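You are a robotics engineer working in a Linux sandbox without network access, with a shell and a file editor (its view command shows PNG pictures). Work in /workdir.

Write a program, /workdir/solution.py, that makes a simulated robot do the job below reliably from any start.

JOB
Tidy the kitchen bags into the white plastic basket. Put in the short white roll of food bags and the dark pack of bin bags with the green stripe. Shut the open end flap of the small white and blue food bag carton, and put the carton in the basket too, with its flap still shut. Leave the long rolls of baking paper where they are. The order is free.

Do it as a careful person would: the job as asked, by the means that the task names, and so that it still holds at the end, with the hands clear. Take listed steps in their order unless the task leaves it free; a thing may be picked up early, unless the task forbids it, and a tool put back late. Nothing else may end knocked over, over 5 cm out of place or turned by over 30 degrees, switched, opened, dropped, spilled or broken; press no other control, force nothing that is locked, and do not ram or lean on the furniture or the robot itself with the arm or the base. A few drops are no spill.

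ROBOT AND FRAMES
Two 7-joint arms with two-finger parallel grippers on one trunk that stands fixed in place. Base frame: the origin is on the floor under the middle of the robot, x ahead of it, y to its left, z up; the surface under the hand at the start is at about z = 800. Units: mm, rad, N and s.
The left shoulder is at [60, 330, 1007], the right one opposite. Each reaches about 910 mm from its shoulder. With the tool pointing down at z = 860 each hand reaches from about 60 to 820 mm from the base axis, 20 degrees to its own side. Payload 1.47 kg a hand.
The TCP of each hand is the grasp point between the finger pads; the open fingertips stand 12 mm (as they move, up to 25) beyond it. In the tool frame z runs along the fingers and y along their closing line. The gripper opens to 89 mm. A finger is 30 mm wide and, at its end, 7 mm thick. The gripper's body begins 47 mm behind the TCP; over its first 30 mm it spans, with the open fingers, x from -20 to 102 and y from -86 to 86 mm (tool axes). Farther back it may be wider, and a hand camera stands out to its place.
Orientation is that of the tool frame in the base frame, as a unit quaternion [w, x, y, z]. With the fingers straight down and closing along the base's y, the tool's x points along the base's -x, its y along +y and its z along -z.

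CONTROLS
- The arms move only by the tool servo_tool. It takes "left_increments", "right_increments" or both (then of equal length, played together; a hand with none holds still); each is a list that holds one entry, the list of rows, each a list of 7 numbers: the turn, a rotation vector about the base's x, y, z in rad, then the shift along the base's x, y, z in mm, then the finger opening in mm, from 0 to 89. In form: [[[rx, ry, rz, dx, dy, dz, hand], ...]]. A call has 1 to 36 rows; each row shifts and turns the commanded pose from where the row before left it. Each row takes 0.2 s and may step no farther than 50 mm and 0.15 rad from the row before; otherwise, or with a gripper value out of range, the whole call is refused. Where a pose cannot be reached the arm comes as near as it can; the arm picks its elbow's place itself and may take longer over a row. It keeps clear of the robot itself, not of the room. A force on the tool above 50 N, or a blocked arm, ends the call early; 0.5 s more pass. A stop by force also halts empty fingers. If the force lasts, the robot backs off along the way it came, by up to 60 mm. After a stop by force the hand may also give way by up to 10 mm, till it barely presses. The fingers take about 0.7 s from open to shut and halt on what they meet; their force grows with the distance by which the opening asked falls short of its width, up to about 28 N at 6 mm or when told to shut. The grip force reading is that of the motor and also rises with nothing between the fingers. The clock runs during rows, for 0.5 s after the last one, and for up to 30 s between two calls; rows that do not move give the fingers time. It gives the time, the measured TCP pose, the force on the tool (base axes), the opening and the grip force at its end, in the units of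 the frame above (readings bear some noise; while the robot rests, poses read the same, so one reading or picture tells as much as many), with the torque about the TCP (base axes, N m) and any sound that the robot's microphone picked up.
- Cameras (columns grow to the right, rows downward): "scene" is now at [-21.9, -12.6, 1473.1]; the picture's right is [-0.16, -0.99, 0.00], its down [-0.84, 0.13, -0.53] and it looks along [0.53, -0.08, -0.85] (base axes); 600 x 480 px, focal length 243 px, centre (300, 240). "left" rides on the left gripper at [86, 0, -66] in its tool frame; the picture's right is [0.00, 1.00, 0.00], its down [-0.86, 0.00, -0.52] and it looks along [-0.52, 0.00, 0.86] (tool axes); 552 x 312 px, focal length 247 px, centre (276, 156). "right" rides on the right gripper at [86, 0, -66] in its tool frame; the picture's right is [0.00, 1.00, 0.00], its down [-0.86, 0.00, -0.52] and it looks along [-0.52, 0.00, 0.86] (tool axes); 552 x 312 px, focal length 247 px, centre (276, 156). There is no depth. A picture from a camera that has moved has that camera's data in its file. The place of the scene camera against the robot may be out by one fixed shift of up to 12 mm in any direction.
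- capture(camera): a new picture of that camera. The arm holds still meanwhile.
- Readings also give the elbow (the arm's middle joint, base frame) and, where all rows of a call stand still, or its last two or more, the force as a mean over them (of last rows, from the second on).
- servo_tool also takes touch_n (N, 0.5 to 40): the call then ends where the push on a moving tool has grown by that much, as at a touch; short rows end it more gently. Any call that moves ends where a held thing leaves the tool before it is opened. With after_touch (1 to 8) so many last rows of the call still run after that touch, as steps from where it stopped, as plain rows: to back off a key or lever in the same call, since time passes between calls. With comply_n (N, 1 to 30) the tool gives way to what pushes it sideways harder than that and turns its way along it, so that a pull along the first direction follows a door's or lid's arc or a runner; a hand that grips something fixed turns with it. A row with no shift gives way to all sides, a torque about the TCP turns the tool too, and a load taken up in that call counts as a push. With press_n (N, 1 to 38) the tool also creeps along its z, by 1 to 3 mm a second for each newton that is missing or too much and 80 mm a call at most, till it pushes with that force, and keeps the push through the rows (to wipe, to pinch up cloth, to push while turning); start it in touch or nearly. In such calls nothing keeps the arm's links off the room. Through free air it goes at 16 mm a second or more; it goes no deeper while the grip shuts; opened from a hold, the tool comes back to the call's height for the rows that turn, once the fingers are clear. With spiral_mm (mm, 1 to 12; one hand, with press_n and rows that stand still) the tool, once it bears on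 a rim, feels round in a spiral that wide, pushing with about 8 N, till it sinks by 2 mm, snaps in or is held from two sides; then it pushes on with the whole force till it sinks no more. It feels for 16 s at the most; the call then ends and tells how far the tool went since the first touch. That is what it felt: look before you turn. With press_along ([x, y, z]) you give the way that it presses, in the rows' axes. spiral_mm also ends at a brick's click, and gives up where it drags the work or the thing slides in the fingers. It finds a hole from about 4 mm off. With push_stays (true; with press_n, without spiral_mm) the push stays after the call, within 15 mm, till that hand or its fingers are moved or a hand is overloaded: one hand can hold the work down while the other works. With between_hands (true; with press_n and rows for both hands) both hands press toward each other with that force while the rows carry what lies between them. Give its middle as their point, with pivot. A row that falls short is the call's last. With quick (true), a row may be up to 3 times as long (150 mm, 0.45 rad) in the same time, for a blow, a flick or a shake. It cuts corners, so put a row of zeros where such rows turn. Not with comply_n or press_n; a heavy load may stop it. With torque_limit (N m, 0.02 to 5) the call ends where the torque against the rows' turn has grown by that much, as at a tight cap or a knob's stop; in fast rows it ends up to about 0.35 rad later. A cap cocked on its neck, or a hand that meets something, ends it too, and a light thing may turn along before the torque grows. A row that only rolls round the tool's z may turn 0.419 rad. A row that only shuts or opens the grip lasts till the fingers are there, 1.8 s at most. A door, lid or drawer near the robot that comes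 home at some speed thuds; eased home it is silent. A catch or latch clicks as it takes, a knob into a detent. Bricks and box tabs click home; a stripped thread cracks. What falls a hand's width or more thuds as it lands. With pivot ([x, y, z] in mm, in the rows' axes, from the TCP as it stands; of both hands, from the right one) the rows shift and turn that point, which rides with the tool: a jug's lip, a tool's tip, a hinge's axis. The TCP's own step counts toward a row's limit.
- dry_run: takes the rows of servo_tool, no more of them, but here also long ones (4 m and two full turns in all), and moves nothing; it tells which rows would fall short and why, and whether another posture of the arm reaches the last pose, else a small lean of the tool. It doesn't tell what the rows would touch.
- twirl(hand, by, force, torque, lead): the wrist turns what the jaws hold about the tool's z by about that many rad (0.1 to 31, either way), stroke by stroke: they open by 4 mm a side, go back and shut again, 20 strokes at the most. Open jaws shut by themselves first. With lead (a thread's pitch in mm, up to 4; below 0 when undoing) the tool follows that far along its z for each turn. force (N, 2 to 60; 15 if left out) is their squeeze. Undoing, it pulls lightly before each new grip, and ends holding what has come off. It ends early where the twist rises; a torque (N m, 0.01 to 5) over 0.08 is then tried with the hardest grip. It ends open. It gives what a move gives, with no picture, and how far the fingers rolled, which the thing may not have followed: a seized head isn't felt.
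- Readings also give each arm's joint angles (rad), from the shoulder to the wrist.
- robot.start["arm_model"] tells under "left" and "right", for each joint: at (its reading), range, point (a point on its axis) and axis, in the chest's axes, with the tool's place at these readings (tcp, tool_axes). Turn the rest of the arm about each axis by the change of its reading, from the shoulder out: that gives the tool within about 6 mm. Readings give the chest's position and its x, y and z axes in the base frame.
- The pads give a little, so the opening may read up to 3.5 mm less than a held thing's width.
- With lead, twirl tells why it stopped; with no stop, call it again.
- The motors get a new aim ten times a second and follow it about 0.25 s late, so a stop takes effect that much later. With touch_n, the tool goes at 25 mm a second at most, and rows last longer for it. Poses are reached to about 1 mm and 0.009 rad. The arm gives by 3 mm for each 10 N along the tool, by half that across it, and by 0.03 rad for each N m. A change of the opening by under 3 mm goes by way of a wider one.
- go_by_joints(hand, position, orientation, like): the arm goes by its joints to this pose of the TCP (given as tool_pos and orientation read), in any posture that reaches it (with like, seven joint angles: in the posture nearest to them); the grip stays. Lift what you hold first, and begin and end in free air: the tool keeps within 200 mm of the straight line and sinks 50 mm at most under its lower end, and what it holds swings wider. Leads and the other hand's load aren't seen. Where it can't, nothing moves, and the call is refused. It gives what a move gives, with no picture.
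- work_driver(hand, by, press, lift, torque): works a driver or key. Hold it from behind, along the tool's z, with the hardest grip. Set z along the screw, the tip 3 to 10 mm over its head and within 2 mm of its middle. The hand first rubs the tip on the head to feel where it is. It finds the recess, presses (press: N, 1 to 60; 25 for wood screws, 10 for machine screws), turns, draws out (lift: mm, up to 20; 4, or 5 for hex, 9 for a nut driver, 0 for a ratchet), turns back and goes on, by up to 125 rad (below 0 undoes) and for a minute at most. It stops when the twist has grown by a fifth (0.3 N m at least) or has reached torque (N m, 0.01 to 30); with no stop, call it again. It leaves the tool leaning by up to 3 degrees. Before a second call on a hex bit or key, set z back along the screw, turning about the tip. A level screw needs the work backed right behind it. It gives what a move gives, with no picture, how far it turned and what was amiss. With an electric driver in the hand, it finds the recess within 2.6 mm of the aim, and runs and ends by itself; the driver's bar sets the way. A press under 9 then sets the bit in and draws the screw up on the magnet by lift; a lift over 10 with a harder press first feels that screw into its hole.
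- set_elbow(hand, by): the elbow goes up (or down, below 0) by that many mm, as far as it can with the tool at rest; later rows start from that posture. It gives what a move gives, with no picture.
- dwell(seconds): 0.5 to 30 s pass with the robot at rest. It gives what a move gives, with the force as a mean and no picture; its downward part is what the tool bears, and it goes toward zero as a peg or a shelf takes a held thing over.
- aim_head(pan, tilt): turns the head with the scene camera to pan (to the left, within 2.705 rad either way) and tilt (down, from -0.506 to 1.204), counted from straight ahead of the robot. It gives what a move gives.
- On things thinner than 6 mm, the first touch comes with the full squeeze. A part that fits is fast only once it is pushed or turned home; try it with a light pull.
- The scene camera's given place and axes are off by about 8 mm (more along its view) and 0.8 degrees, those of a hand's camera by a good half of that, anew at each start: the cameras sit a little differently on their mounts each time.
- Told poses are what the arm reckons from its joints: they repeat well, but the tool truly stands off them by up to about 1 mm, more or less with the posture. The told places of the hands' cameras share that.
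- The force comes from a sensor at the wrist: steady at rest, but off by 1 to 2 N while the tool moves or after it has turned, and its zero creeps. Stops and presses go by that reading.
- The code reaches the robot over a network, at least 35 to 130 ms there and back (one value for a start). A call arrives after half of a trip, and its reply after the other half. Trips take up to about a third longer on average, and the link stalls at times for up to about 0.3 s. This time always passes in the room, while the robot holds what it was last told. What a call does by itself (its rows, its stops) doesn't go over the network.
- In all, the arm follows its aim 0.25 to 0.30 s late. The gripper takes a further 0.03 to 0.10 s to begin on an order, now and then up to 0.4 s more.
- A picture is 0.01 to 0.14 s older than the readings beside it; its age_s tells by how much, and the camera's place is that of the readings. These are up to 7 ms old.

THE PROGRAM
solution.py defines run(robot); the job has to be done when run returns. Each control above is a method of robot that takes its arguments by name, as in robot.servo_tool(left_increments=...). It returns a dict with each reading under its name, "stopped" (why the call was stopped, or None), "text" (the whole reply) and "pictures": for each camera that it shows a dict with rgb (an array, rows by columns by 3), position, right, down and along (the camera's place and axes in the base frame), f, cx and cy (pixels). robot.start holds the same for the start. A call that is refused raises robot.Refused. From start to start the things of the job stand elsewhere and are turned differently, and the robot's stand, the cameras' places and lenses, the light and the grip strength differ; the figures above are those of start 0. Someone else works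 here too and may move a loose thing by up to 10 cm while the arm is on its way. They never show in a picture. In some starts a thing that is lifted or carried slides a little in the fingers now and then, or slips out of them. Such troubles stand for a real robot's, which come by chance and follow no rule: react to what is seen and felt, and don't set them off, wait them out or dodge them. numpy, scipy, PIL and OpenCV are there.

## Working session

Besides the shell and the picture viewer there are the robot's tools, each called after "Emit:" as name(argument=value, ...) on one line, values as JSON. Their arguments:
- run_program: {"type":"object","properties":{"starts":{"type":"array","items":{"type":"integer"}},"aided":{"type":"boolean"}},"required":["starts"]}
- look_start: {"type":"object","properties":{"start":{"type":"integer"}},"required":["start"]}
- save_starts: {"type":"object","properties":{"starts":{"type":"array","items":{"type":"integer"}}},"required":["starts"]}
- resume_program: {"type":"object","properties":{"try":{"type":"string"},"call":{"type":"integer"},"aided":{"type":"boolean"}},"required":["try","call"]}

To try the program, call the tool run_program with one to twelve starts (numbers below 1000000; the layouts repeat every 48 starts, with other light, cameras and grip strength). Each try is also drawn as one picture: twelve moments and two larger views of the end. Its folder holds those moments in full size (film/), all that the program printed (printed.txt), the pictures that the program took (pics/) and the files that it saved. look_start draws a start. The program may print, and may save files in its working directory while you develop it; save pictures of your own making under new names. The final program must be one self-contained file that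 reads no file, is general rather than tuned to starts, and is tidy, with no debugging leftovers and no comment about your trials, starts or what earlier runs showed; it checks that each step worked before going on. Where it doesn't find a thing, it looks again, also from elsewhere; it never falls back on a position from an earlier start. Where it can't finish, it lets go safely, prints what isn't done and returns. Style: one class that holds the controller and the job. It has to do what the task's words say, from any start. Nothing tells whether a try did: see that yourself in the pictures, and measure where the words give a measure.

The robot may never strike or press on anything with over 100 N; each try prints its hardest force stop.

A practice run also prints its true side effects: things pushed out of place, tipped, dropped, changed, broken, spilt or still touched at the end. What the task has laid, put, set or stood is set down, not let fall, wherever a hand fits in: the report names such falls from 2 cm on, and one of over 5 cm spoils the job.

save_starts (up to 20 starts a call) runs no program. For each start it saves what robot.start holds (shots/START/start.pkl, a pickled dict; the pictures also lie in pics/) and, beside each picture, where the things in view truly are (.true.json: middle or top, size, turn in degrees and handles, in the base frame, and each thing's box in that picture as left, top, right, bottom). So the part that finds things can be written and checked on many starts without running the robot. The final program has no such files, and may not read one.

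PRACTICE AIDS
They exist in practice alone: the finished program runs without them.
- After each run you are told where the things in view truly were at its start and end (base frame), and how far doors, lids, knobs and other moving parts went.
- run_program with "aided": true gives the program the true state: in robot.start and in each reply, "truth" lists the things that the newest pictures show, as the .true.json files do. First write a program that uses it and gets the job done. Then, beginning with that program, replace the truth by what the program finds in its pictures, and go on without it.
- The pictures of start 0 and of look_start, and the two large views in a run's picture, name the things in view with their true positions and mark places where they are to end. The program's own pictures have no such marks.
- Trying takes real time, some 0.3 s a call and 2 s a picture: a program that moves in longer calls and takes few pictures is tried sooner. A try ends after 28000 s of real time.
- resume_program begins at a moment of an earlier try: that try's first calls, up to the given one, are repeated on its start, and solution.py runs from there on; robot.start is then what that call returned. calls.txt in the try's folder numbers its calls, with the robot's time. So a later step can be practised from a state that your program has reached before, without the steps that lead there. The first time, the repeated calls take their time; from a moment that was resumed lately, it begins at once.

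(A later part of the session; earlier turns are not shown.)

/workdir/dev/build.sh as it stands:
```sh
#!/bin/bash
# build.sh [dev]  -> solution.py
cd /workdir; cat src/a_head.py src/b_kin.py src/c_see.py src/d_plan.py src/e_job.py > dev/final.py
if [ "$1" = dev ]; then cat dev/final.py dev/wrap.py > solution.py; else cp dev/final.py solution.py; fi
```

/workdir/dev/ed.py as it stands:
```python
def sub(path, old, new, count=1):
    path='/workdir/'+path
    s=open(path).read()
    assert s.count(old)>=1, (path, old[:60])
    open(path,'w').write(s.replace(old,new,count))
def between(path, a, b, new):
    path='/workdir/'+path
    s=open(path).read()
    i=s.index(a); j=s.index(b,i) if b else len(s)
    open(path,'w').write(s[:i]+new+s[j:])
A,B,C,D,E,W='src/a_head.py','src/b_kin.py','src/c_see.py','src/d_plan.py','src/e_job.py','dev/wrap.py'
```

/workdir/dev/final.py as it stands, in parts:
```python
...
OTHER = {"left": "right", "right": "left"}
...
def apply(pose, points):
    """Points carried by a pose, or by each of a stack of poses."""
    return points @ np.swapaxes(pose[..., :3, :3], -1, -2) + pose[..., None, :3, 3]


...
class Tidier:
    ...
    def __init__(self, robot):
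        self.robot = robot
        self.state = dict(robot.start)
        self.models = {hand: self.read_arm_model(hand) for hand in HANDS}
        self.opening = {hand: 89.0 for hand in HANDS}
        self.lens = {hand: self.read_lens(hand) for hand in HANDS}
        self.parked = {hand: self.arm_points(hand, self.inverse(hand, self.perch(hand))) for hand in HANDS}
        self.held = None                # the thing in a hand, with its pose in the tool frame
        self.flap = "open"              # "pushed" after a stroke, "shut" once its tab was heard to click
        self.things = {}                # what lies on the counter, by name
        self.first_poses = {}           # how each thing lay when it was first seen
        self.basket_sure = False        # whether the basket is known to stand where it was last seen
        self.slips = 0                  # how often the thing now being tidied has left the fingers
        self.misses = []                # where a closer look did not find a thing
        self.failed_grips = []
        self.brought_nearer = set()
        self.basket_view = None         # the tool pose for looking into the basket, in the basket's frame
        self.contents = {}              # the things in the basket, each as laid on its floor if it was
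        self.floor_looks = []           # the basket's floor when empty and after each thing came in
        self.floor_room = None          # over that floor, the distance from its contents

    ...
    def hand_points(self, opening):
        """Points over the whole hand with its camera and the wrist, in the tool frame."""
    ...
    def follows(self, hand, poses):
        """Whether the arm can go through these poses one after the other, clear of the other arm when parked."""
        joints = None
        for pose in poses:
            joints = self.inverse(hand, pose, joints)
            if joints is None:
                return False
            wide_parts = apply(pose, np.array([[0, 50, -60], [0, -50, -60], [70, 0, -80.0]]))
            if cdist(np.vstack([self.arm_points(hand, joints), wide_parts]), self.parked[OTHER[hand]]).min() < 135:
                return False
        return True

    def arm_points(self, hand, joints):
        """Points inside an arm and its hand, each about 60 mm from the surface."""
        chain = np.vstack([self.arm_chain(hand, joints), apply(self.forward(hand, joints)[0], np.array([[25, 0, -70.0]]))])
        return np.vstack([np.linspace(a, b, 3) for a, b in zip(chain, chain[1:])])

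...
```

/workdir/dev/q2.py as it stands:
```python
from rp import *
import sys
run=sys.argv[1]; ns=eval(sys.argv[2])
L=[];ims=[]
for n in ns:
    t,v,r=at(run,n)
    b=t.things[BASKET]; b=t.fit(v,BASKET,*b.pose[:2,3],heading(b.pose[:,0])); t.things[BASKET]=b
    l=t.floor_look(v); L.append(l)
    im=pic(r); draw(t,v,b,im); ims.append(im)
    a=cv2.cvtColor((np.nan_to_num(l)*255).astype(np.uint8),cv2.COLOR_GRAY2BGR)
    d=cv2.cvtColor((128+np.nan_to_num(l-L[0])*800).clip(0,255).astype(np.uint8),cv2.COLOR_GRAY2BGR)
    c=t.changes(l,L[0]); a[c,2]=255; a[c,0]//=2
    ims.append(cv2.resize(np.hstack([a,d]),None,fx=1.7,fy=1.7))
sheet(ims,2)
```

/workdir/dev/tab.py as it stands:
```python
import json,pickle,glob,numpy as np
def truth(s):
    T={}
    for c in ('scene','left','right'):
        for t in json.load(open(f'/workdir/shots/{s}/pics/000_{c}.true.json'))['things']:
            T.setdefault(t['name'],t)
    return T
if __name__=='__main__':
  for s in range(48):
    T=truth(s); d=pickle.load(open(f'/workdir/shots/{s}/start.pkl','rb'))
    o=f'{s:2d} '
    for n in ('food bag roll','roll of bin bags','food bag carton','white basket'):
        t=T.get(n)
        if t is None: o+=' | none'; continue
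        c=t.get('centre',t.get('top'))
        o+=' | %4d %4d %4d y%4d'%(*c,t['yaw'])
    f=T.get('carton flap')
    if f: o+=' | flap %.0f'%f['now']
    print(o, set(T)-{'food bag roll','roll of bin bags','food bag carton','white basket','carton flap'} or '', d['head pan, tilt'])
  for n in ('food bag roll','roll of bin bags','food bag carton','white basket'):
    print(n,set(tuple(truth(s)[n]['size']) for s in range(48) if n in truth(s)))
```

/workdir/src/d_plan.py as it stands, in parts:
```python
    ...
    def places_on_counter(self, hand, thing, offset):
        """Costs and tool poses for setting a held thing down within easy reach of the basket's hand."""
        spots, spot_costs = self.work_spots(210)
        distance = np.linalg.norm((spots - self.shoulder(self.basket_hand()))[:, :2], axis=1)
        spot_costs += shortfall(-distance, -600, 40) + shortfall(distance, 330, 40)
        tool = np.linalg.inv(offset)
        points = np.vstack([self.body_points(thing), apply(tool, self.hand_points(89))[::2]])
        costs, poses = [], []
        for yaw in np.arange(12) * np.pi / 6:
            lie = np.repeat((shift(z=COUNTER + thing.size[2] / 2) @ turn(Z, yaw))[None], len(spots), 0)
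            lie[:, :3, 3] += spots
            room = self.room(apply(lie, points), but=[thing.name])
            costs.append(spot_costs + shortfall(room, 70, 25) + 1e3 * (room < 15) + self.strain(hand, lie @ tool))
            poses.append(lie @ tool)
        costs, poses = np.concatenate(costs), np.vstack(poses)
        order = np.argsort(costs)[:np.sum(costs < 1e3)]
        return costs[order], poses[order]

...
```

```bash
cd /workdir/dev; python3 - <<'EOF'
from ed import *
sub(B,'''            wide_parts = apply(pose, np.array([[0, 50, -60], [0, -50, -60], [70, 0, -80.0]]))
            if cdist(np.vstack([self.arm_points(hand, joints), wide_parts]), self.parked[OTHER[hand]]).min() < 135:
                return False
''','''            if cdist(np.vstack([self.arm_points(hand, joints), apply(pose, self.open_hand)]), self.parked[OTHER[hand]]).min() < 135:
                return False
''')
sub(B,'''        self.parked = {''','''        self.open_hand = self.hand_points(89)
        self.parked = {''')
for f in (D,E):
    sub(f,'self.hand_points(89)','self.open_hand',99)
EOF
./build.sh dev; python3 p1.py '[12,13,16,19,20,21,22,23,26,46,47]' | cut -c1-200
```

```text
12 | R(p10 s0 r0 c0) [-96 0 x r15 c0.4] | R(p20 s15 r10 c2) [42 -42 l r15 c1.2] | drawl200/40 R(p20 s-15 r0 c1) F45/0 [42 48 l r15 c2.9] 6s
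13 | R(p10 s0 r0 c0) [-96 0 x r15 c0.4] | R(p20 s0 r10 c1) [42 -42 l r15 c1.2] | L(p0 s0 r0 c1)> R(p0 s0 r0 c0) F45/0 [42 48 l r15 c1.9] 5s
16 | R(p10 s0 r0 c0) [-96 0 x r15 c0.7] | R(p-10 s0 r20 c3) [42 48 l r15 c1.2] | L(p0 s0 r0 c0)> R(p10 s0 r0 c1) F45/0 [42 -42 l r15 c1.0] 5s
19 | R(p10 s0 r0 c0) [-96 0 x r15 c0.4] | R(p10 s0 r10 c1) [42 42 l r15 c1.2] | R(p20 s0 r0 c2) F25/0 [42 -42 l r15 c1.6] 5s
20 | R(p10 s0 r0 c0) [96 0 x r15 c0.4] | R(p20 s0 r20 c3) [-42 -48 l r15 c1.1] | L(p20 s15 r0 c1)> R(p0 s0 r0 c0) F45/0 [-42 42 l r15 c1.0] 5s
21 | R(p10 s0 r0 c0) [-96 0 x r15 c0.4] | R(p10 s0 r-20 c1) [42 48 l r15 c0.9] | L(p-10 s0 r0 c1)> R(p0 s0 r0 c0) F45/0 [42 -42 l r15 c0.9] 4s
22 | R(p10 s0 r0 c0) [-96 0 x r15 c0.4] | R(p10 s0 r0 c0) [42 42 l r15 c1.3] | R(p-10 s0 r0 c1) F45/0 [42 -42 l r15 c1.6] 4s
23 | R(p10 s0 r0 c0) [-96 0 x r15 c0.4] | L(p10 s15 r10 c1)> R(p0 s0 r0 c0) [42 42 l r15 c1.3] | L(p40 s15 r0 c4)> R(p0 s0 r0 c0) F45/0 [42 -36 l r8 c1.6] 6s
26 | R(p10 s0 r0 c0) [-96 0 x r15 c0.4] | R(p0 s-15 r0 c0) [42 -42 l r15 c1.3] | L(p0 s0 r0 c0)> R(p0 s0 r0 c0) F45/0 [42 48 l r15 c2.2] 5s
46 | R(p10 s0 r-10 c1) [-96 0 x r15 c0.3] | R(p10 s15 r20 c2) [42 48 l r15 c0.9] | L(p30 s0 r0 c1)> R(p-20 s0 r0 c1) F45/0 [42 -42 l r15 c1.0] 5s
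47 | R(p10 s0 r0 c0) [-96 0 x r15 c0.8] | R(p10 s0 r-20 c3) [42 48 l r22 c1.3] | R(p40 s-15 r0 c5) F0/0 [42 -36 l r15 c1.6] 4s
```

Emit:
run_program(starts=[29,30,31,32,34,35,38,39,42,43,45,46], aided=true)

```text
start 29: the program ran to its end; ended at 225 s after 124 calls; force stops 0; side effects: none; picture: runs/030_start29/film.png
truly, at the start (base frame, mm): food bag roll middle [507.0, 117.0, 820.0], turned -103.0 degrees; white basket top [643.0, -323.0, 804.0], turned 160.0 degrees; carton flap middle [766.0, 69.0, 857.0], turned to 99.2 degrees (shut 0.0, open 170.0); food bag carton middle [670.0, 143.0, 826.0], turned -38.0 degrees; roll of bin bags middle [324.0, 150.0, 826.0], turned -63.0 degrees; white basket middle [643.0, -323.0, 857.0], turned 160.0 degrees
truly, at the end (base frame, mm): food bag roll middle [737.0, -354.0, 824.0], turned 70.0 degrees; white basket top [643.0, -323.0, 804.0], turned 160.0 degrees; carton flap middle [703.0, -294.0, 828.0], turned to 0.0 degrees (shut 0.0, open 170.0); food bag carton middle [615.0, -265.0, 830.0], turned -18.0 degrees; roll of bin bags middle [588.0, -352.0, 830.0], turned 160.0 degrees
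truly, parts that move: carton flap turns from 0 (shut) to 170 (open) degrees: 99.2 at the start, -0 to 99.2 on the way, 0 at the end; second drawer slides from 0 (shut) to 595 (open) mm: 0 at the start, 0 to 0 on the way, 0 at the end; third drawer slides from 0 (shut) to 595 (open) mm: 0 at the start, 0 to 0 on the way, 0 at the end; rear dust tab turns from 0 (shut) to 150 (open) degrees: 0.2 at the start, 0.2 to 0.2 on the way, 0.2 at the end; top drawer slides from 0 (shut) to 595 (open) mm: 0 at the start, 0 to 0 on the way, 0 at the end; kitchen scale tare button slides from 0 (shut) to 2 (open) mm: -0 at the start, -0 to -0 on the way, -0 at the end
Setback 62 the carton slipped from the fingers
Setback 95 the carton slipped from the fingers

start 30: the program ran to its end; ended at 198 s after 103 calls; force stops 0; side effects: none; picture: runs/030_start30/film.png
truly, at the start (base frame, mm): food bag roll middle [587.0, 56.0, 820.0], turned -161.0 degrees; white basket top [546.0, -257.0, 804.0], turned -112.0 degrees; carton flap middle [795.0, 212.0, 857.0], turned to 99.2 degrees (shut 0.0, open 170.0); food bag carton middle [684.0, 261.0, 826.0], turned -24.0 degrees; roll of bin bags middle [474.0, 203.0, 826.0], turned -4.0 degrees; white basket middle [546.0, -257.0, 857.0], turned -112.0 degrees
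truly, at the end (base frame, mm): food bag roll middle [577.0, -165.0, 825.0], turned -21.0 degrees; white basket top [547.0, -257.0, 804.0], turned -112.0 degrees; food bag carton middle [564.0, -316.0, 830.0], turned 69.0 degrees; roll of bin bags middle [491.0, -260.0, 830.0], turned -112.0 degrees
truly, parts that move: carton flap turns from 0 (shut) to 170 (open) degrees: 99.2 at the start, -0 to 99.2 on the way, 0 at the end; second drawer slides from 0 (shut) to 595 (open) mm: 0 at the start, 0 to 0 on the way, 0 at the end; kitchen scale tare button slides from 0 (shut) to 2 (open) mm: -0 at the start, -0 to -0 on the way, -0 at the end; third drawer slides from 0 (shut) to 595 (open) mm: 0 at the start, 0 to 0 on the way, 0 at the end; end cupboard door turns from 0 (shut) to 108 (open) degrees: 0 at the start, 0 to 0 on the way, 0 at the end

start 31: the program ran to its end; ended at 209 s after 105 calls; force stops 0; side effects: none; picture: runs/030_start31/film.png
truly, at the start (base frame, mm): food bag roll middle [450.0, 74.0, 820.0], turned 0.0 degrees; white basket top [743.0, -233.0, 804.0], turned 0.0 degrees; carton flap middle [812.0, 304.0, 857.0], turned to 99.2 degrees (shut 0.0, open 170.0); food bag carton middle [764.0, 193.0, 826.0], turned 67.0 degrees; roll of bin bags middle [378.0, 341.0, 826.0], turned 112.0 degrees; unwrapped baking paper roll middle [665.0, 459.0, 825.0], turned 0.0 degrees
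truly, at the end (base frame, mm): food bag roll middle [640.0, -228.0, 824.0], turned -90.0 degrees; white basket top [743.0, -233.0, 804.0], turned 0.0 degrees; food bag carton middle [765.0, -280.0, 830.0], turned 0.0 degrees; roll of bin bags middle [782.0, -200.0, 829.0], turned -1.0 degrees
truly, parts that move: carton flap turns from 0 (shut) to 170 (open) degrees: 99.2 at the start, -0 to 99.2 on the way, 0 at the end; top drawer slides from 0 (shut) to 595 (open) mm: 0 at the start, 0 to 0 on the way, 0 at the end; second drawer slides from 0 (shut) to 595 (open) mm: 0 at the start, 0 to 0 on the way, 0 at the end; end cupboard door turns from 0 (shut) to 108 (open) degrees: 0 at the start, 0 to 0 on the way, 0 at the end; kitchen scale tare button slides from 0 (shut) to 2 (open) mm: -0 at the start, -0 to -0 on the way, -0 at the end

start 32: the program ran to its end; ended at 189 s after 97 calls; force stops 0; side effects: none; picture: runs/030_start32/film.png
truly, at the start (base frame, mm): food bag roll middle [374.0, 97.0, 820.0], turned -165.0 degrees; white basket top [646.0, -359.0, 804.0], turned 145.0 degrees; carton flap middle [547.0, -96.0, 857.0], turned to 99.2 degrees (shut 0.0, open 170.0); food bag carton middle [556.0, 25.0, 826.0], turned -94.0 degrees; roll of bin bags middle [287.0, 305.0, 826.0], turned 7.0 degrees; front dust tab middle [528.0, -64.0, 827.0], turned to 0.0 degrees (shut 0.0, open 150.0); white basket middle [646.0, -359.0, 857.0], turned 145.0 degrees
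truly, at the end (base frame, mm): food bag roll middle [726.0, -410.0, 824.0], turned -126.0 degrees; white basket top [646.0, -359.0, 804.0], turned 145.0 degrees; carton flap middle [664.0, -429.0, 828.0], turned to 0.0 degrees (shut 0.0, open 170.0); food bag carton middle [588.0, -375.0, 830.0], turned -35.0 degrees; roll of bin bags middle [639.0, -294.0, 830.0], turned -35.0 degrees
truly, parts that move: carton flap turns from 0 (shut) to 170 (open) degrees: 99.2 at the start, -0 to 99.2 on the way, 0 at the end; front dust tab turns from 0 (shut) to 150 (open) degrees: 0 at the start, 0 to 0 on the way, 0 at the end; top drawer slides from 0 (shut) to 595 (open) mm: 0 at the start, 0 to 0 on the way, 0 at the end; second drawer slides from 0 (shut) to 595 (open) mm: 0 at the start, 0 to 0 on the way, 0 at the end
Setback 58 the carton slipped from the fingers

start 34: the program ran to its end; ended at 201 s after 108 calls; force stops 0; side effects: none; picture: runs/030_start34/film.png
truly, at the start (base frame, mm): food bag roll middle [503.0, 48.0, 820.0], turned -132.0 degrees; white basket top [531.0, -391.0, 804.0], turned -116.0 degrees; carton flap middle [843.0, 219.0, 857.0], turned to 99.2 degrees (shut 0.0, open 170.0); food bag carton middle [758.0, 133.0, 826.0], turned 45.0 degrees; roll of bin bags middle [322.0, 126.0, 826.0], turned 52.0 degrees; white basket middle [531.0, -391.0, 857.0], turned -116.0 degrees
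truly, at the end (base frame, mm): food bag roll middle [487.0, -476.0, 825.0], turned -25.0 degrees; food bag carton middle [506.0, -347.0, 830.0], turned 67.0 degrees; roll of bin bags middle [593.0, -375.0, 830.0], turned -115.0 degrees
truly, parts that move: carton flap turns from 0 (shut) to 170 (open) degrees: 99.2 at the start, -0 to 99.2 on the way, 0 at the end; top drawer slides from 0 (shut) to 595 (open) mm: 0 at the start, 0 to 0 on the way, 0 at the end; kitchen scale tare button slides from 0 (shut) to 2 (open) mm: -0 at the start, -0 to -0 on the way, -0 at the end; second drawer slides from 0 (shut) to 595 (open) mm: 0 at the start, 0 to 0 on the way, 0 at the end; third drawer slides from 0 (shut) to 595 (open) mm: 0 at the start, 0 to 0 on the way, 0 at the end; end cupboard door turns from 0 (shut) to 108 (open) degrees: 0 at the start, 0 to 0 on the way, 0 at the end
Setback 45 the bin bag pack slipped from the fingers

start 35: the program ran to its end; ended at 158 s after 84 calls; force stops 0; side effects: none; picture: runs/030_start35/film.png
truly, at the start (base frame, mm): food bag roll middle [283.0, 84.0, 820.0], turned -17.0 degrees; white basket top [615.0, -312.0, 804.0], turned -171.0 degrees; carton flap middle [711.0, -114.0, 857.0], turned to 99.2 degrees (shut 0.0, open 170.0); food bag carton middle [709.0, 7.0, 826.0], turned -89.0 degrees; roll of bin bags middle [335.0, 240.0, 826.0], turned -10.0 degrees; white basket middle [615.0, -312.0, 857.0], turned -171.0 degrees
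truly, at the end (base frame, mm): food bag roll middle [725.0, -296.0, 825.0], turned -81.0 degrees; carton flap middle [488.0, -385.0, 828.0], turned to 0.0 degrees (shut 0.0, open 170.0); food bag carton middle [580.0, -370.0, 830.0], turned -171.0 degrees; roll of bin bags middle [577.0, -274.0, 830.0], turned -172.0 degrees
truly, parts that move: carton flap turns from 0 (shut) to 170 (open) degrees: 99.2 at the start, -0 to 99.2 on the way, 0 at the end; front dust tab turns from 0 (shut) to 150 (open) degrees: 0 at the start, 0 to 0 on the way, 0 at the end; second drawer slides from 0 (shut) to 595 (open) mm: 0 at the start, 0 to 0 on the way, 0 at the end; end cupboard door turns from 0 (shut) to 108 (open) degrees: 0 at the start, 0 to 0 on the way, 0 at the end; kitchen scale tare button slides from 0 (shut) to 2 (open) mm: -0 at the start, -0 to -0 on the way, -0 at the end

start 38: the program ran to its end; ended at 159 s after 83 calls; force stops 0; side effects: none; picture: runs/030_start38/film.png
truly, at the start (base frame, mm): food bag roll middle [437.0, 70.0, 820.0], turned -56.0 degrees; white basket top [652.0, -349.0, 804.0], turned -167.0 degrees; carton flap middle [592.0, 92.0, 857.0], turned to 99.2 degrees (shut 0.0, open 170.0); food bag carton middle [709.0, 60.0, 826.0], turned 165.0 degrees; roll of bin bags middle [276.0, 362.0, 826.0], turned 146.0 degrees; rear dust tab middle [616.0, 64.0, 827.0], turned to 0.0 degrees (shut 0.0, open 150.0)
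truly, at the end (base frame, mm): food bag roll middle [549.0, -382.0, 825.0], turned -78.0 degrees; white basket top [652.0, -349.0, 804.0], turned -167.0 degrees; carton flap middle [615.0, -407.0, 828.0], turned to 0.0 degrees (shut 0.0, open 170.0); food bag carton middle [705.0, -385.0, 830.0], turned -167.0 degrees; roll of bin bags middle [680.0, -292.0, 830.0], turned 13.0 degrees
truly, parts that move: carton flap turns from 0 (shut) to 170 (open) degrees: 99.2 at the start, -0 to 99.2 on the way, 0 at the end; rear dust tab turns from 0 (shut) to 150 (open) degrees: 0 at the start, 0 to 0 on the way, 0 at the end; front dust tab turns from 0 (shut) to 150 (open) degrees: 0 at the start, 0 to 0 on the way, 0 at the end; second drawer slides from 0 (shut) to 595 (open) mm: 0 at the start, 0 to 0 on the way, 0 at the end; kitchen scale tare button slides from 0 (shut) to 2 (open) mm: -0 at the start, -0 to -0 on the way, -0 at the end

start 39: the program ran to its end; ended at 150 s after 77 calls; force stops 0; side effects: none; picture: runs/030_start39/film.png
truly, at the start (base frame, mm): food bag roll middle [486.0, -85.0, 820.0], turned -12.0 degrees; white basket top [606.0, -388.0, 804.0], turned 90.0 degrees; carton flap middle [569.0, -10.0, 857.0], turned to 99.2 degrees (shut 0.0, open 170.0); food bag carton middle [688.0, -33.0, 826.0], turned 169.0 degrees; roll of bin bags middle [329.0, 322.0, 826.0], turned -5.0 degrees; rear dust tab middle [594.0, -36.0, 827.0], turned to 0.0 degrees (shut 0.0, open 150.0); unwrapped baking paper roll middle [665.0, 225.0, 825.0], turned 0.0 degrees
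truly, at the end (base frame, mm): food bag roll middle [608.0, -487.0, 824.0], turned 1.0 degrees; carton flap middle [557.0, -257.0, 828.0], turned to 0.0 degrees (shut 0.0, open 170.0); food bag carton middle [557.0, -350.0, 830.0], turned 90.0 degrees; roll of bin bags middle [645.0, -349.0, 830.0], turned -90.0 degrees
truly, parts that move: carton flap turns from 0 (shut) to 170 (open) degrees: 99.2 at the start, -0 to 99.2 on the way, 0 at the end; rear dust tab turns from 0 (shut) to 150 (open) degrees: 0 at the start, 0 to 0 on the way, 0 at the end; front dust tab turns from 0 (shut) to 150 (open) degrees: 0 at the start, 0 to 0 on the way, 0 at the end; second drawer slides from 0 (shut) to 595 (open) mm: 0 at the start, 0 to 0 on the way, 0 at the end; kitchen scale tare button slides from 0 (shut) to 2 (open) mm: -0 at the start, -0 to -0 on the way, -0 at the end

start 42: the program ran to its end; ended at 201 s after 115 calls; force stops 0; side effects: none; picture: runs/030_start42/film.png
truly, at the start (base frame, mm): food bag roll middle [398.0, 20.0, 820.0], turned -98.0 degrees; white basket top [540.0, -264.0, 804.0], turned -10.0 degrees; carton flap middle [728.0, 36.0, 857.0], turned to 99.2 degrees (shut 0.0, open 170.0); food bag carton middle [609.0, 59.0, 826.0], turned -11.0 degrees; roll of bin bags middle [381.0, 303.0, 826.0], turned -63.0 degrees; white basket middle [540.0, -264.0, 857.0], turned -10.0 degrees
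truly, at the end (base frame, mm): food bag roll middle [635.0, -279.0, 825.0], turned 80.0 degrees; carton flap middle [409.0, -195.0, 828.0], turned to 0.0 degrees (shut 0.0, open 170.0); food bag carton middle [501.0, -213.0, 830.0], turned 169.0 degrees; roll of bin bags middle [490.0, -307.0, 829.0], turned -10.0 degrees
truly, parts that move: carton flap turns from 0 (shut) to 170 (open) degrees: 99.2 at the start, -0 to 99.2 on the way, 0 at the end; second drawer slides from 0 (shut) to 595 (open) mm: 0 at the start, 0 to 0 on the way, 0 at the end; kitchen scale tare button slides from 0 (shut) to 2 (open) mm: -0 at the start, -0 to -0 on the way, -0 at the end; top drawer slides from 0 (shut) to 595 (open) mm: 0 at the start, 0 to 0 on the way, 0 at the end; end cupboard door turns from 0 (shut) to 108 (open) degrees: 0 at the start, 0 to 0 on the way, 0 at the end
Setback 44 the bin bag pack slipped from the fingers

start 43: the program ran to its end; ended at 216 s after 119 calls; force stops 0; side effects: none; picture: runs/030_start43/film.png
truly, at the start (base frame, mm): food bag roll middle [636.0, 79.0, 820.0], turned 79.0 degrees; white basket top [525.0, -335.0, 804.0], turned 95.0 degrees; carton flap middle [772.0, 401.0, 857.0], turned to 99.5 degrees (shut 0.0, open 170.0); food bag carton middle [811.0, 287.0, 826.0], turned 109.0 degrees; roll of bin bags middle [304.0, 404.0, 826.0], turned -22.0 degrees
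truly, at the end (base frame, mm): food bag roll middle [513.0, -238.0, 824.0], turned 6.0 degrees; carton flap middle [490.0, -482.0, 828.0], turned to 0.0 degrees (shut 0.0, open 170.0); food bag carton middle [483.0, -389.0, 830.0], turned -85.0 degrees; roll of bin bags middle [582.0, -367.0, 829.0], turned 96.0 degrees
truly, parts that move: carton flap turns from 0 (shut) to 170 (open) degrees: 99.5 at the start, -0 to 99.6 on the way, 0 at the end; top drawer slides from 0 (shut) to 595 (open) mm: 0 at the start, 0 to 0 on the way, 0 at the end; second drawer slides from 0 (shut) to 595 (open) mm: 0 at the start, 0 to 0 on the way, 0 at the end; end cupboard door turns from 0 (shut) to 108 (open) degrees: 0 at the start, 0 to 0 on the way, 0 at the end; rear dust tab turns from 0 (shut) to 150 (open) degrees: 0 at the start, 0 to 0 on the way, 0 at the end; kitchen scale tare button slides from 0 (shut) to 2 (open) mm: -0 at the start, -0 to -0 on the way, -0 at the end

start 45: the program ran to its end; ended at 181 s after 98 calls; force stops 0; side effects: none; picture: runs/030_start45/film.png
truly, at the start (base frame, mm): food bag roll middle [500.0, -191.0, 820.0], turned 0.0 degrees; white basket top [726.0, -442.0, 804.0], turned -172.0 degrees; carton flap middle [536.0, 28.0, 857.0], turned to 99.2 degrees (shut 0.0, open 170.0); food bag carton middle [650.0, -11.0, 826.0], turned 161.0 degrees; roll of bin bags middle [438.0, -4.0, 826.0], turned 68.0 degrees; rear dust tab middle [557.0, -1.0, 827.0], turned to 0.0 degrees (shut 0.0, open 150.0)
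truly, at the end (base frame, mm): food bag roll middle [624.0, -453.0, 824.0], turned 98.0 degrees; carton flap middle [694.0, -354.0, 826.0], turned to 0.0 degrees (shut 0.0, open 170.0); food bag carton middle [705.0, -438.0, 865.0], turned 98.0 degrees; roll of bin bags middle [781.0, -480.0, 830.0], turned 8.0 degrees
truly, parts that move: carton flap turns from 0 (shut) to 170 (open) degrees: 99.2 at the start, -0 to 99.2 on the way, 0 at the end; rear dust tab turns from 0 (shut) to 150 (open) degrees: 0 at the start, 0 to 0 on the way, 0 at the end; front dust tab turns from 0 (shut) to 150 (open) degrees: 0 at the start, 0 to 0 on the way, 0 at the end; end cupboard door turns from 0 (shut) to 108 (open) degrees: 0 at the start, 0 to 0 on the way, 0 at the end; second drawer slides from 0 (shut) to 595 (open) mm: 0 at the start, 0 to 0 on the way, 0 at the end; kitchen scale tare button slides from 0 (shut) to 2 (open) mm: -0 at the start, -0 to -0 on the way, -0 at the end

start 46: the program ran to its end; ended at 273 s after 141 calls; force stops 0; side effects: none; picture: runs/030_start46/film.png
truly, at the start (base frame, mm): food bag roll middle [581.0, 177.0, 820.0], turned 137.0 degrees; white basket top [599.0, -298.0, 804.0], turned 70.0 degrees; carton flap middle [693.0, 113.0, 857.0], turned to 99.2 degrees (shut 0.0, open 170.0); food bag carton middle [813.0, 128.0, 826.0], turned -173.0 degrees; roll of bin bags middle [524.0, 308.0, 826.0], turned 4.0 degrees; white basket middle [599.0, -298.0, 857.0], turned 70.0 degrees; front dust tab middle [720.0, 138.0, 827.0], turned to 0.0 degrees (shut 0.0, open 150.0)
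truly, at the end (base frame, mm): food bag roll middle [569.0, -393.0, 825.0], turned -19.0 degrees; food bag carton middle [600.0, -259.0, 830.0], turned 71.0 degrees; roll of bin bags middle [663.0, -282.0, 830.0], turned -109.0 degrees
truly, parts that move: carton flap turns from 0 (shut) to 170 (open) degrees: 99.2 at the start, -0 to 99.2 on the way, 0 at the end; front dust tab turns from 0 (shut) to 150 (open) degrees: 0 at the start, 0 to 0 on the way, 0 at the end; rear dust tab turns from 0 (shut) to 150 (open) degrees: 0 at the start, 0 to 0 on the way, 0 at the end; second drawer slides from 0 (shut) to 595 (open) mm: 0 at the start, 0 to 0 on the way, 0 at the end; kitchen scale tare button slides from 0 (shut) to 2 (open) mm: -0 at the start, -0 to -0 on the way, -0 at the end; third drawer slides from 0 (shut) to 595 (open) mm: 0 at the start, 0 to 0 on the way, 0 at the end; end cupboard door turns from 0 (shut) to 108 (open) degrees: 0 at the start, 0 to 0 on the way, 0 at the end
Setback 82 the bin bag pack could not be found
```

```bash
cd /workdir/dev; python3 sum.py 030 | cut -c1-240; for s in 45 46; do grep -E "set_down|grip |basket \(|arrival|stopped|hold|SETB" ../runs/030_start$s/log.txt | cut -c1-150; echo; done; python3 q2.py 030_start45 "$(grep 'close.*basket' ../runs/030_start45/log.txt | sed 's/^\[ *\([0-9]*\).*/\1/' | tr '\n' ',' | sed 's/.*/[&]/')"; cp v.png v45.png;  python3 q2.py 030_start46 "$(grep 'close.*basket' ../runs/030_start46/log.txt | sed 's/^\[ *\([0-9]*\).*/\1/' | tr '\n' ',' | sed 's/.*/[&]/')"
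```

```text
030_start29 |R sdx1.5 arr0.84 |P sdl2.5 arr0.70 |C > h 
   !62 the carton slipped from the fingers
   |C arrNO f:carton@73(1.0 e25,-4,-2 [0,0,1]65) c:carton@77(0.96 e-1,2,-0 [0,0,1]65) h <click@90> 
   !95 the carton slipped from the fingers
   |C arrNO f:carton@103(0.99 e26,-5,0 None0) c:carton@106(0.98 e-2,-0,1 None0) sdl-0.1 arr1.02 [124  225]cpu 19
030_start30 |R NB@11[-74,-58] c:roll@14(0.73 e-5,-0,0) sdx0.2 arr0.91 |P c:pack@35(0.97 e17,0,-0) sdl1.8 arr0.69 |C > h sdl-0.2 |C c:carton@75(1.0 e9,3,-0 [0,0,1]99) h <click@89> sdl-2.1 arr1.02 [103  198]cpu 17
030_start31 |R sdx0.6 arr0.73 |P sdl3.1 c:basket@46(0.72 e-2,1,-0) arr1.00 |C draw > h sdl1.3 |C h-9,-9,6 <click@89> STOP@94 sdl-4.0 arr0.81 [105  208]cpu 18
030_start32 |R sdx9.7 arr0.68 |P sdl5.6 arr0.79 |C 
   !58 the carton slipped from the fingers
   |C arrNO f:carton@66(1.0 e5,-8,1 [0,0,1]65) c:carton@70(0.99 e2,1,1 [0,0,1]65) h <click@83> sdl-1.9 arr0.84 [ 97  189]cpu 16
030_start34 |R NB@13[-68,-16] c:roll@16(0.78 e1,-0,-0) c:roll@18(0.74 e-2,-1,-0) sdx10.8 arr0.81 |P 
   !45 the bin bag pack slipped from the fingers
   |P arrNO sdl6.4 arr0.89 |C c:carton@75(0.88 e2,1,0 [0,0,1]65) h0,-13,4 <click@93> sdl2.4 arr0.98 [108  201]cpu 22
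030_start35 |R NB@13[-90,16] sdx1.4 arr0.70 |P sdl2.7 arr0.92 |C h <click@69> sdl-1.1 arr0.86 [ 84  158]cpu 17
030_start38 |R c:roll@11(1.0 e-6,9,-0) sdx1.8 arr0.68 |P c:pack@33(0.99 e-15,8,-2) sdl1.6 arr1.05 |C h <click@68> sdl-0.2 arr0.64 [ 83  159]cpu 20
030_start39 |R f:carton@6(0.96 e10,-4,-0 [0,0,1]65) c:roll@11(0.75 e-9,1,0) sdx0.9 arr0.74 |P sdl4.2 arr0.56 |C c:carton@50(0.76 e-8,1,0 [0,0,1]99) h <click@63> sdl-0.9 arr0.85 [ 77  150]cpu 12
030_start42 |R sdx1.4 arr0.87 |P 
   !44 the bin bag pack slipped from the fingers
   |P arrNO sdl2.2 arr0.54 |C h <click@97> sdl5.6 arr0.61 [115  201]cpu 16
030_start43 |R sdx0.4 arr0.59 |P NB@31[28,81] sdl4.4 arr1.11 |C c:carton@69(0.77 e1,4,-0 [0,0,1]48) > h sdx0.4 |C h <click@105> sdl-1.3 arr1.01 [119  216]cpu 22
030_start45 |R sdx0.9 arr0.79 |P c:pack@30(1.0 e-8,-6,-0) sdl2.4 arr0.46 |C > h sdl0.2 |C h <click@82> sdx48.3 h8,-3,-3 arr1.07 [ 98  181]cpu 17
030_start46 |R NB@12[53,4] sdx1.0 arr0.66 |P sdl1.3 arrNO |P arrNO 
   !82 the bin bag pack could not be found
   |P arr0.28 |C c:carton@88(0.9 e-8,3,-0 [0,0,1]82) > h sdl-0.1 |C c:carton@111(0.8 e9,1,-0 [0,0,1]99) h3,3,2 <click@127> sdl15.6 arr1.36 [141  273]cpu 17
[  6   10]     found basket (738,-458) y7 sc 0.99 seen 1.00 z1.03  | err [12.0, -16.0] dyaw -0.8
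[  9   22]     close right basket (723,-439) y8 sc 0.91 seen 0.88 z1.04  | err [-3.0, 3.0] dyaw -0.2
[  9   22]      grip right cost 0.1 kind (10, 0) roll 0 open 76.0 direct True cpu 1.0
[ 21   48]      set_down at [-96.0, -0.0] x tilt 15 height 0.9
[ 27   56]     close right basket (723,-439) y8 sc 0.93 seen 0.89 z1.04  | err [-3.0, 3.0] dyaw -0.1
[ 27   56]     arrival food bag roll True True share 0.79
[ 27   56]      grip right cost 0.1 kind (10, 0) roll 0 open 88.0 direct True cpu 1.7
[ 40   81]      set_down at [42.0, -42.0] l tilt 15 height 2.4
[ 48   90]     close right basket (728,-443) y8 sc 1.00 seen 0.80 z1.04  | err [2.0, -1.0] dyaw -0.3
[ 48   90]     arrival bin bag pack True True share 0.46
[ 48   90]      grip right cost 0.5 kind (0, 0) roll 0 open 89 direct False cpu 1.1
[ 57  103]      hold 0 0 0
[ 60  116]      set_down at [-58.0, 354.0] l tilt 0 height 0.2
[ 64  121]      grip right cost 0.6 kind (10, 0) roll 0 open 89 direct True cpu 1.2
[ 76  139]      hold 1 0 1
[ 89  169]      set_down at [-24.0, -0.0] x tilt 0 height 48.3
[ 90  169]      hold 8 -3 -3
[ 96  177]     close right basket (723,-438) y8 sc 0.90 seen 0.89 z1.04  | err [-3.0, 4.0] dyaw -0.1
[ 96  177]     arrival carton True True share 1.07

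[  5    9]     found basket (600,-302) y70 sc 1.00 seen 1.00 z1.04  | err [1.0, -4.0] dyaw -0.1
[  7   20]     close right basket (605,-302) y71 sc 0.92 seen 1.00 z1.02  | err [6.0, -4.0] dyaw 0.5
[  7   20]      grip right cost 0.5 kind (10, 0) roll -10 open 76.0 direct True cpu 0.9
[ 15   33]      grip right cost 0.1 kind (10, 0) roll 0 open 76.0 direct True cpu 0.9
[ 27   57]      set_down at [-96.0, -0.0] x tilt 15 height 1.0
[ 33   64]     close right basket (605,-302) y70 sc 0.92 seen 1.00 z1.02  | err [6.0, -4.0] dyaw 0.5
[ 33   64]     arrival food bag roll True True share 0.66
[ 33   64]      grip right cost 1.7 kind (10, 0) roll 20 open 88.0 direct True cpu 1.6
[ 46   90]      set_down at [42.0, -48.0] l tilt 15 height 1.3
[ 52  102]     close right basket (605,-302) y70 sc 0.94 seen 1.00 z1.02  | err [6.0, -4.0] dyaw 0.3
[ 52  102]     arrival bin bag pack True False 
[ 54  102]     close right basket (605,-303) y70 sc 0.91 seen 1.00 z1.02  | err [6.0, -5.0] dyaw 0.3
[ 54  102]     arrival bin bag pack False False 
[ 82  159]  SETBACK the bin bag pack could not be found
[ 84  164]     close right basket (605,-302) y70 sc 0.97 seen 1.00 z1.02  | err [6.0, -4.0] dyaw 0.4
[ 84  164]     arrival bin bag pack False True share 0.28
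[ 84  164]      grip left cost 1.5 kind (30, 0) roll 0 open 89 direct False cpu 0.2
[ 95  182]      hold 0 0 0
[101  196]      set_down at [312.0, 180.0] l tilt 0 height -0.1
[105  201]      grip right cost 1.4 kind (-20, 0) roll 0 open 89 direct True cpu 0.4
[122  231]      hold 3 3 2
[134  258]      set_down at [42.0, 18.0] l tilt 0 height 15.6
[140  268]     close right basket (605,-302) y70 sc 0.91 seen 1.00 z1.02  | err [6.0, -4.0] dyaw 0.3
[140  268]     arrival carton True True share 1.36
```

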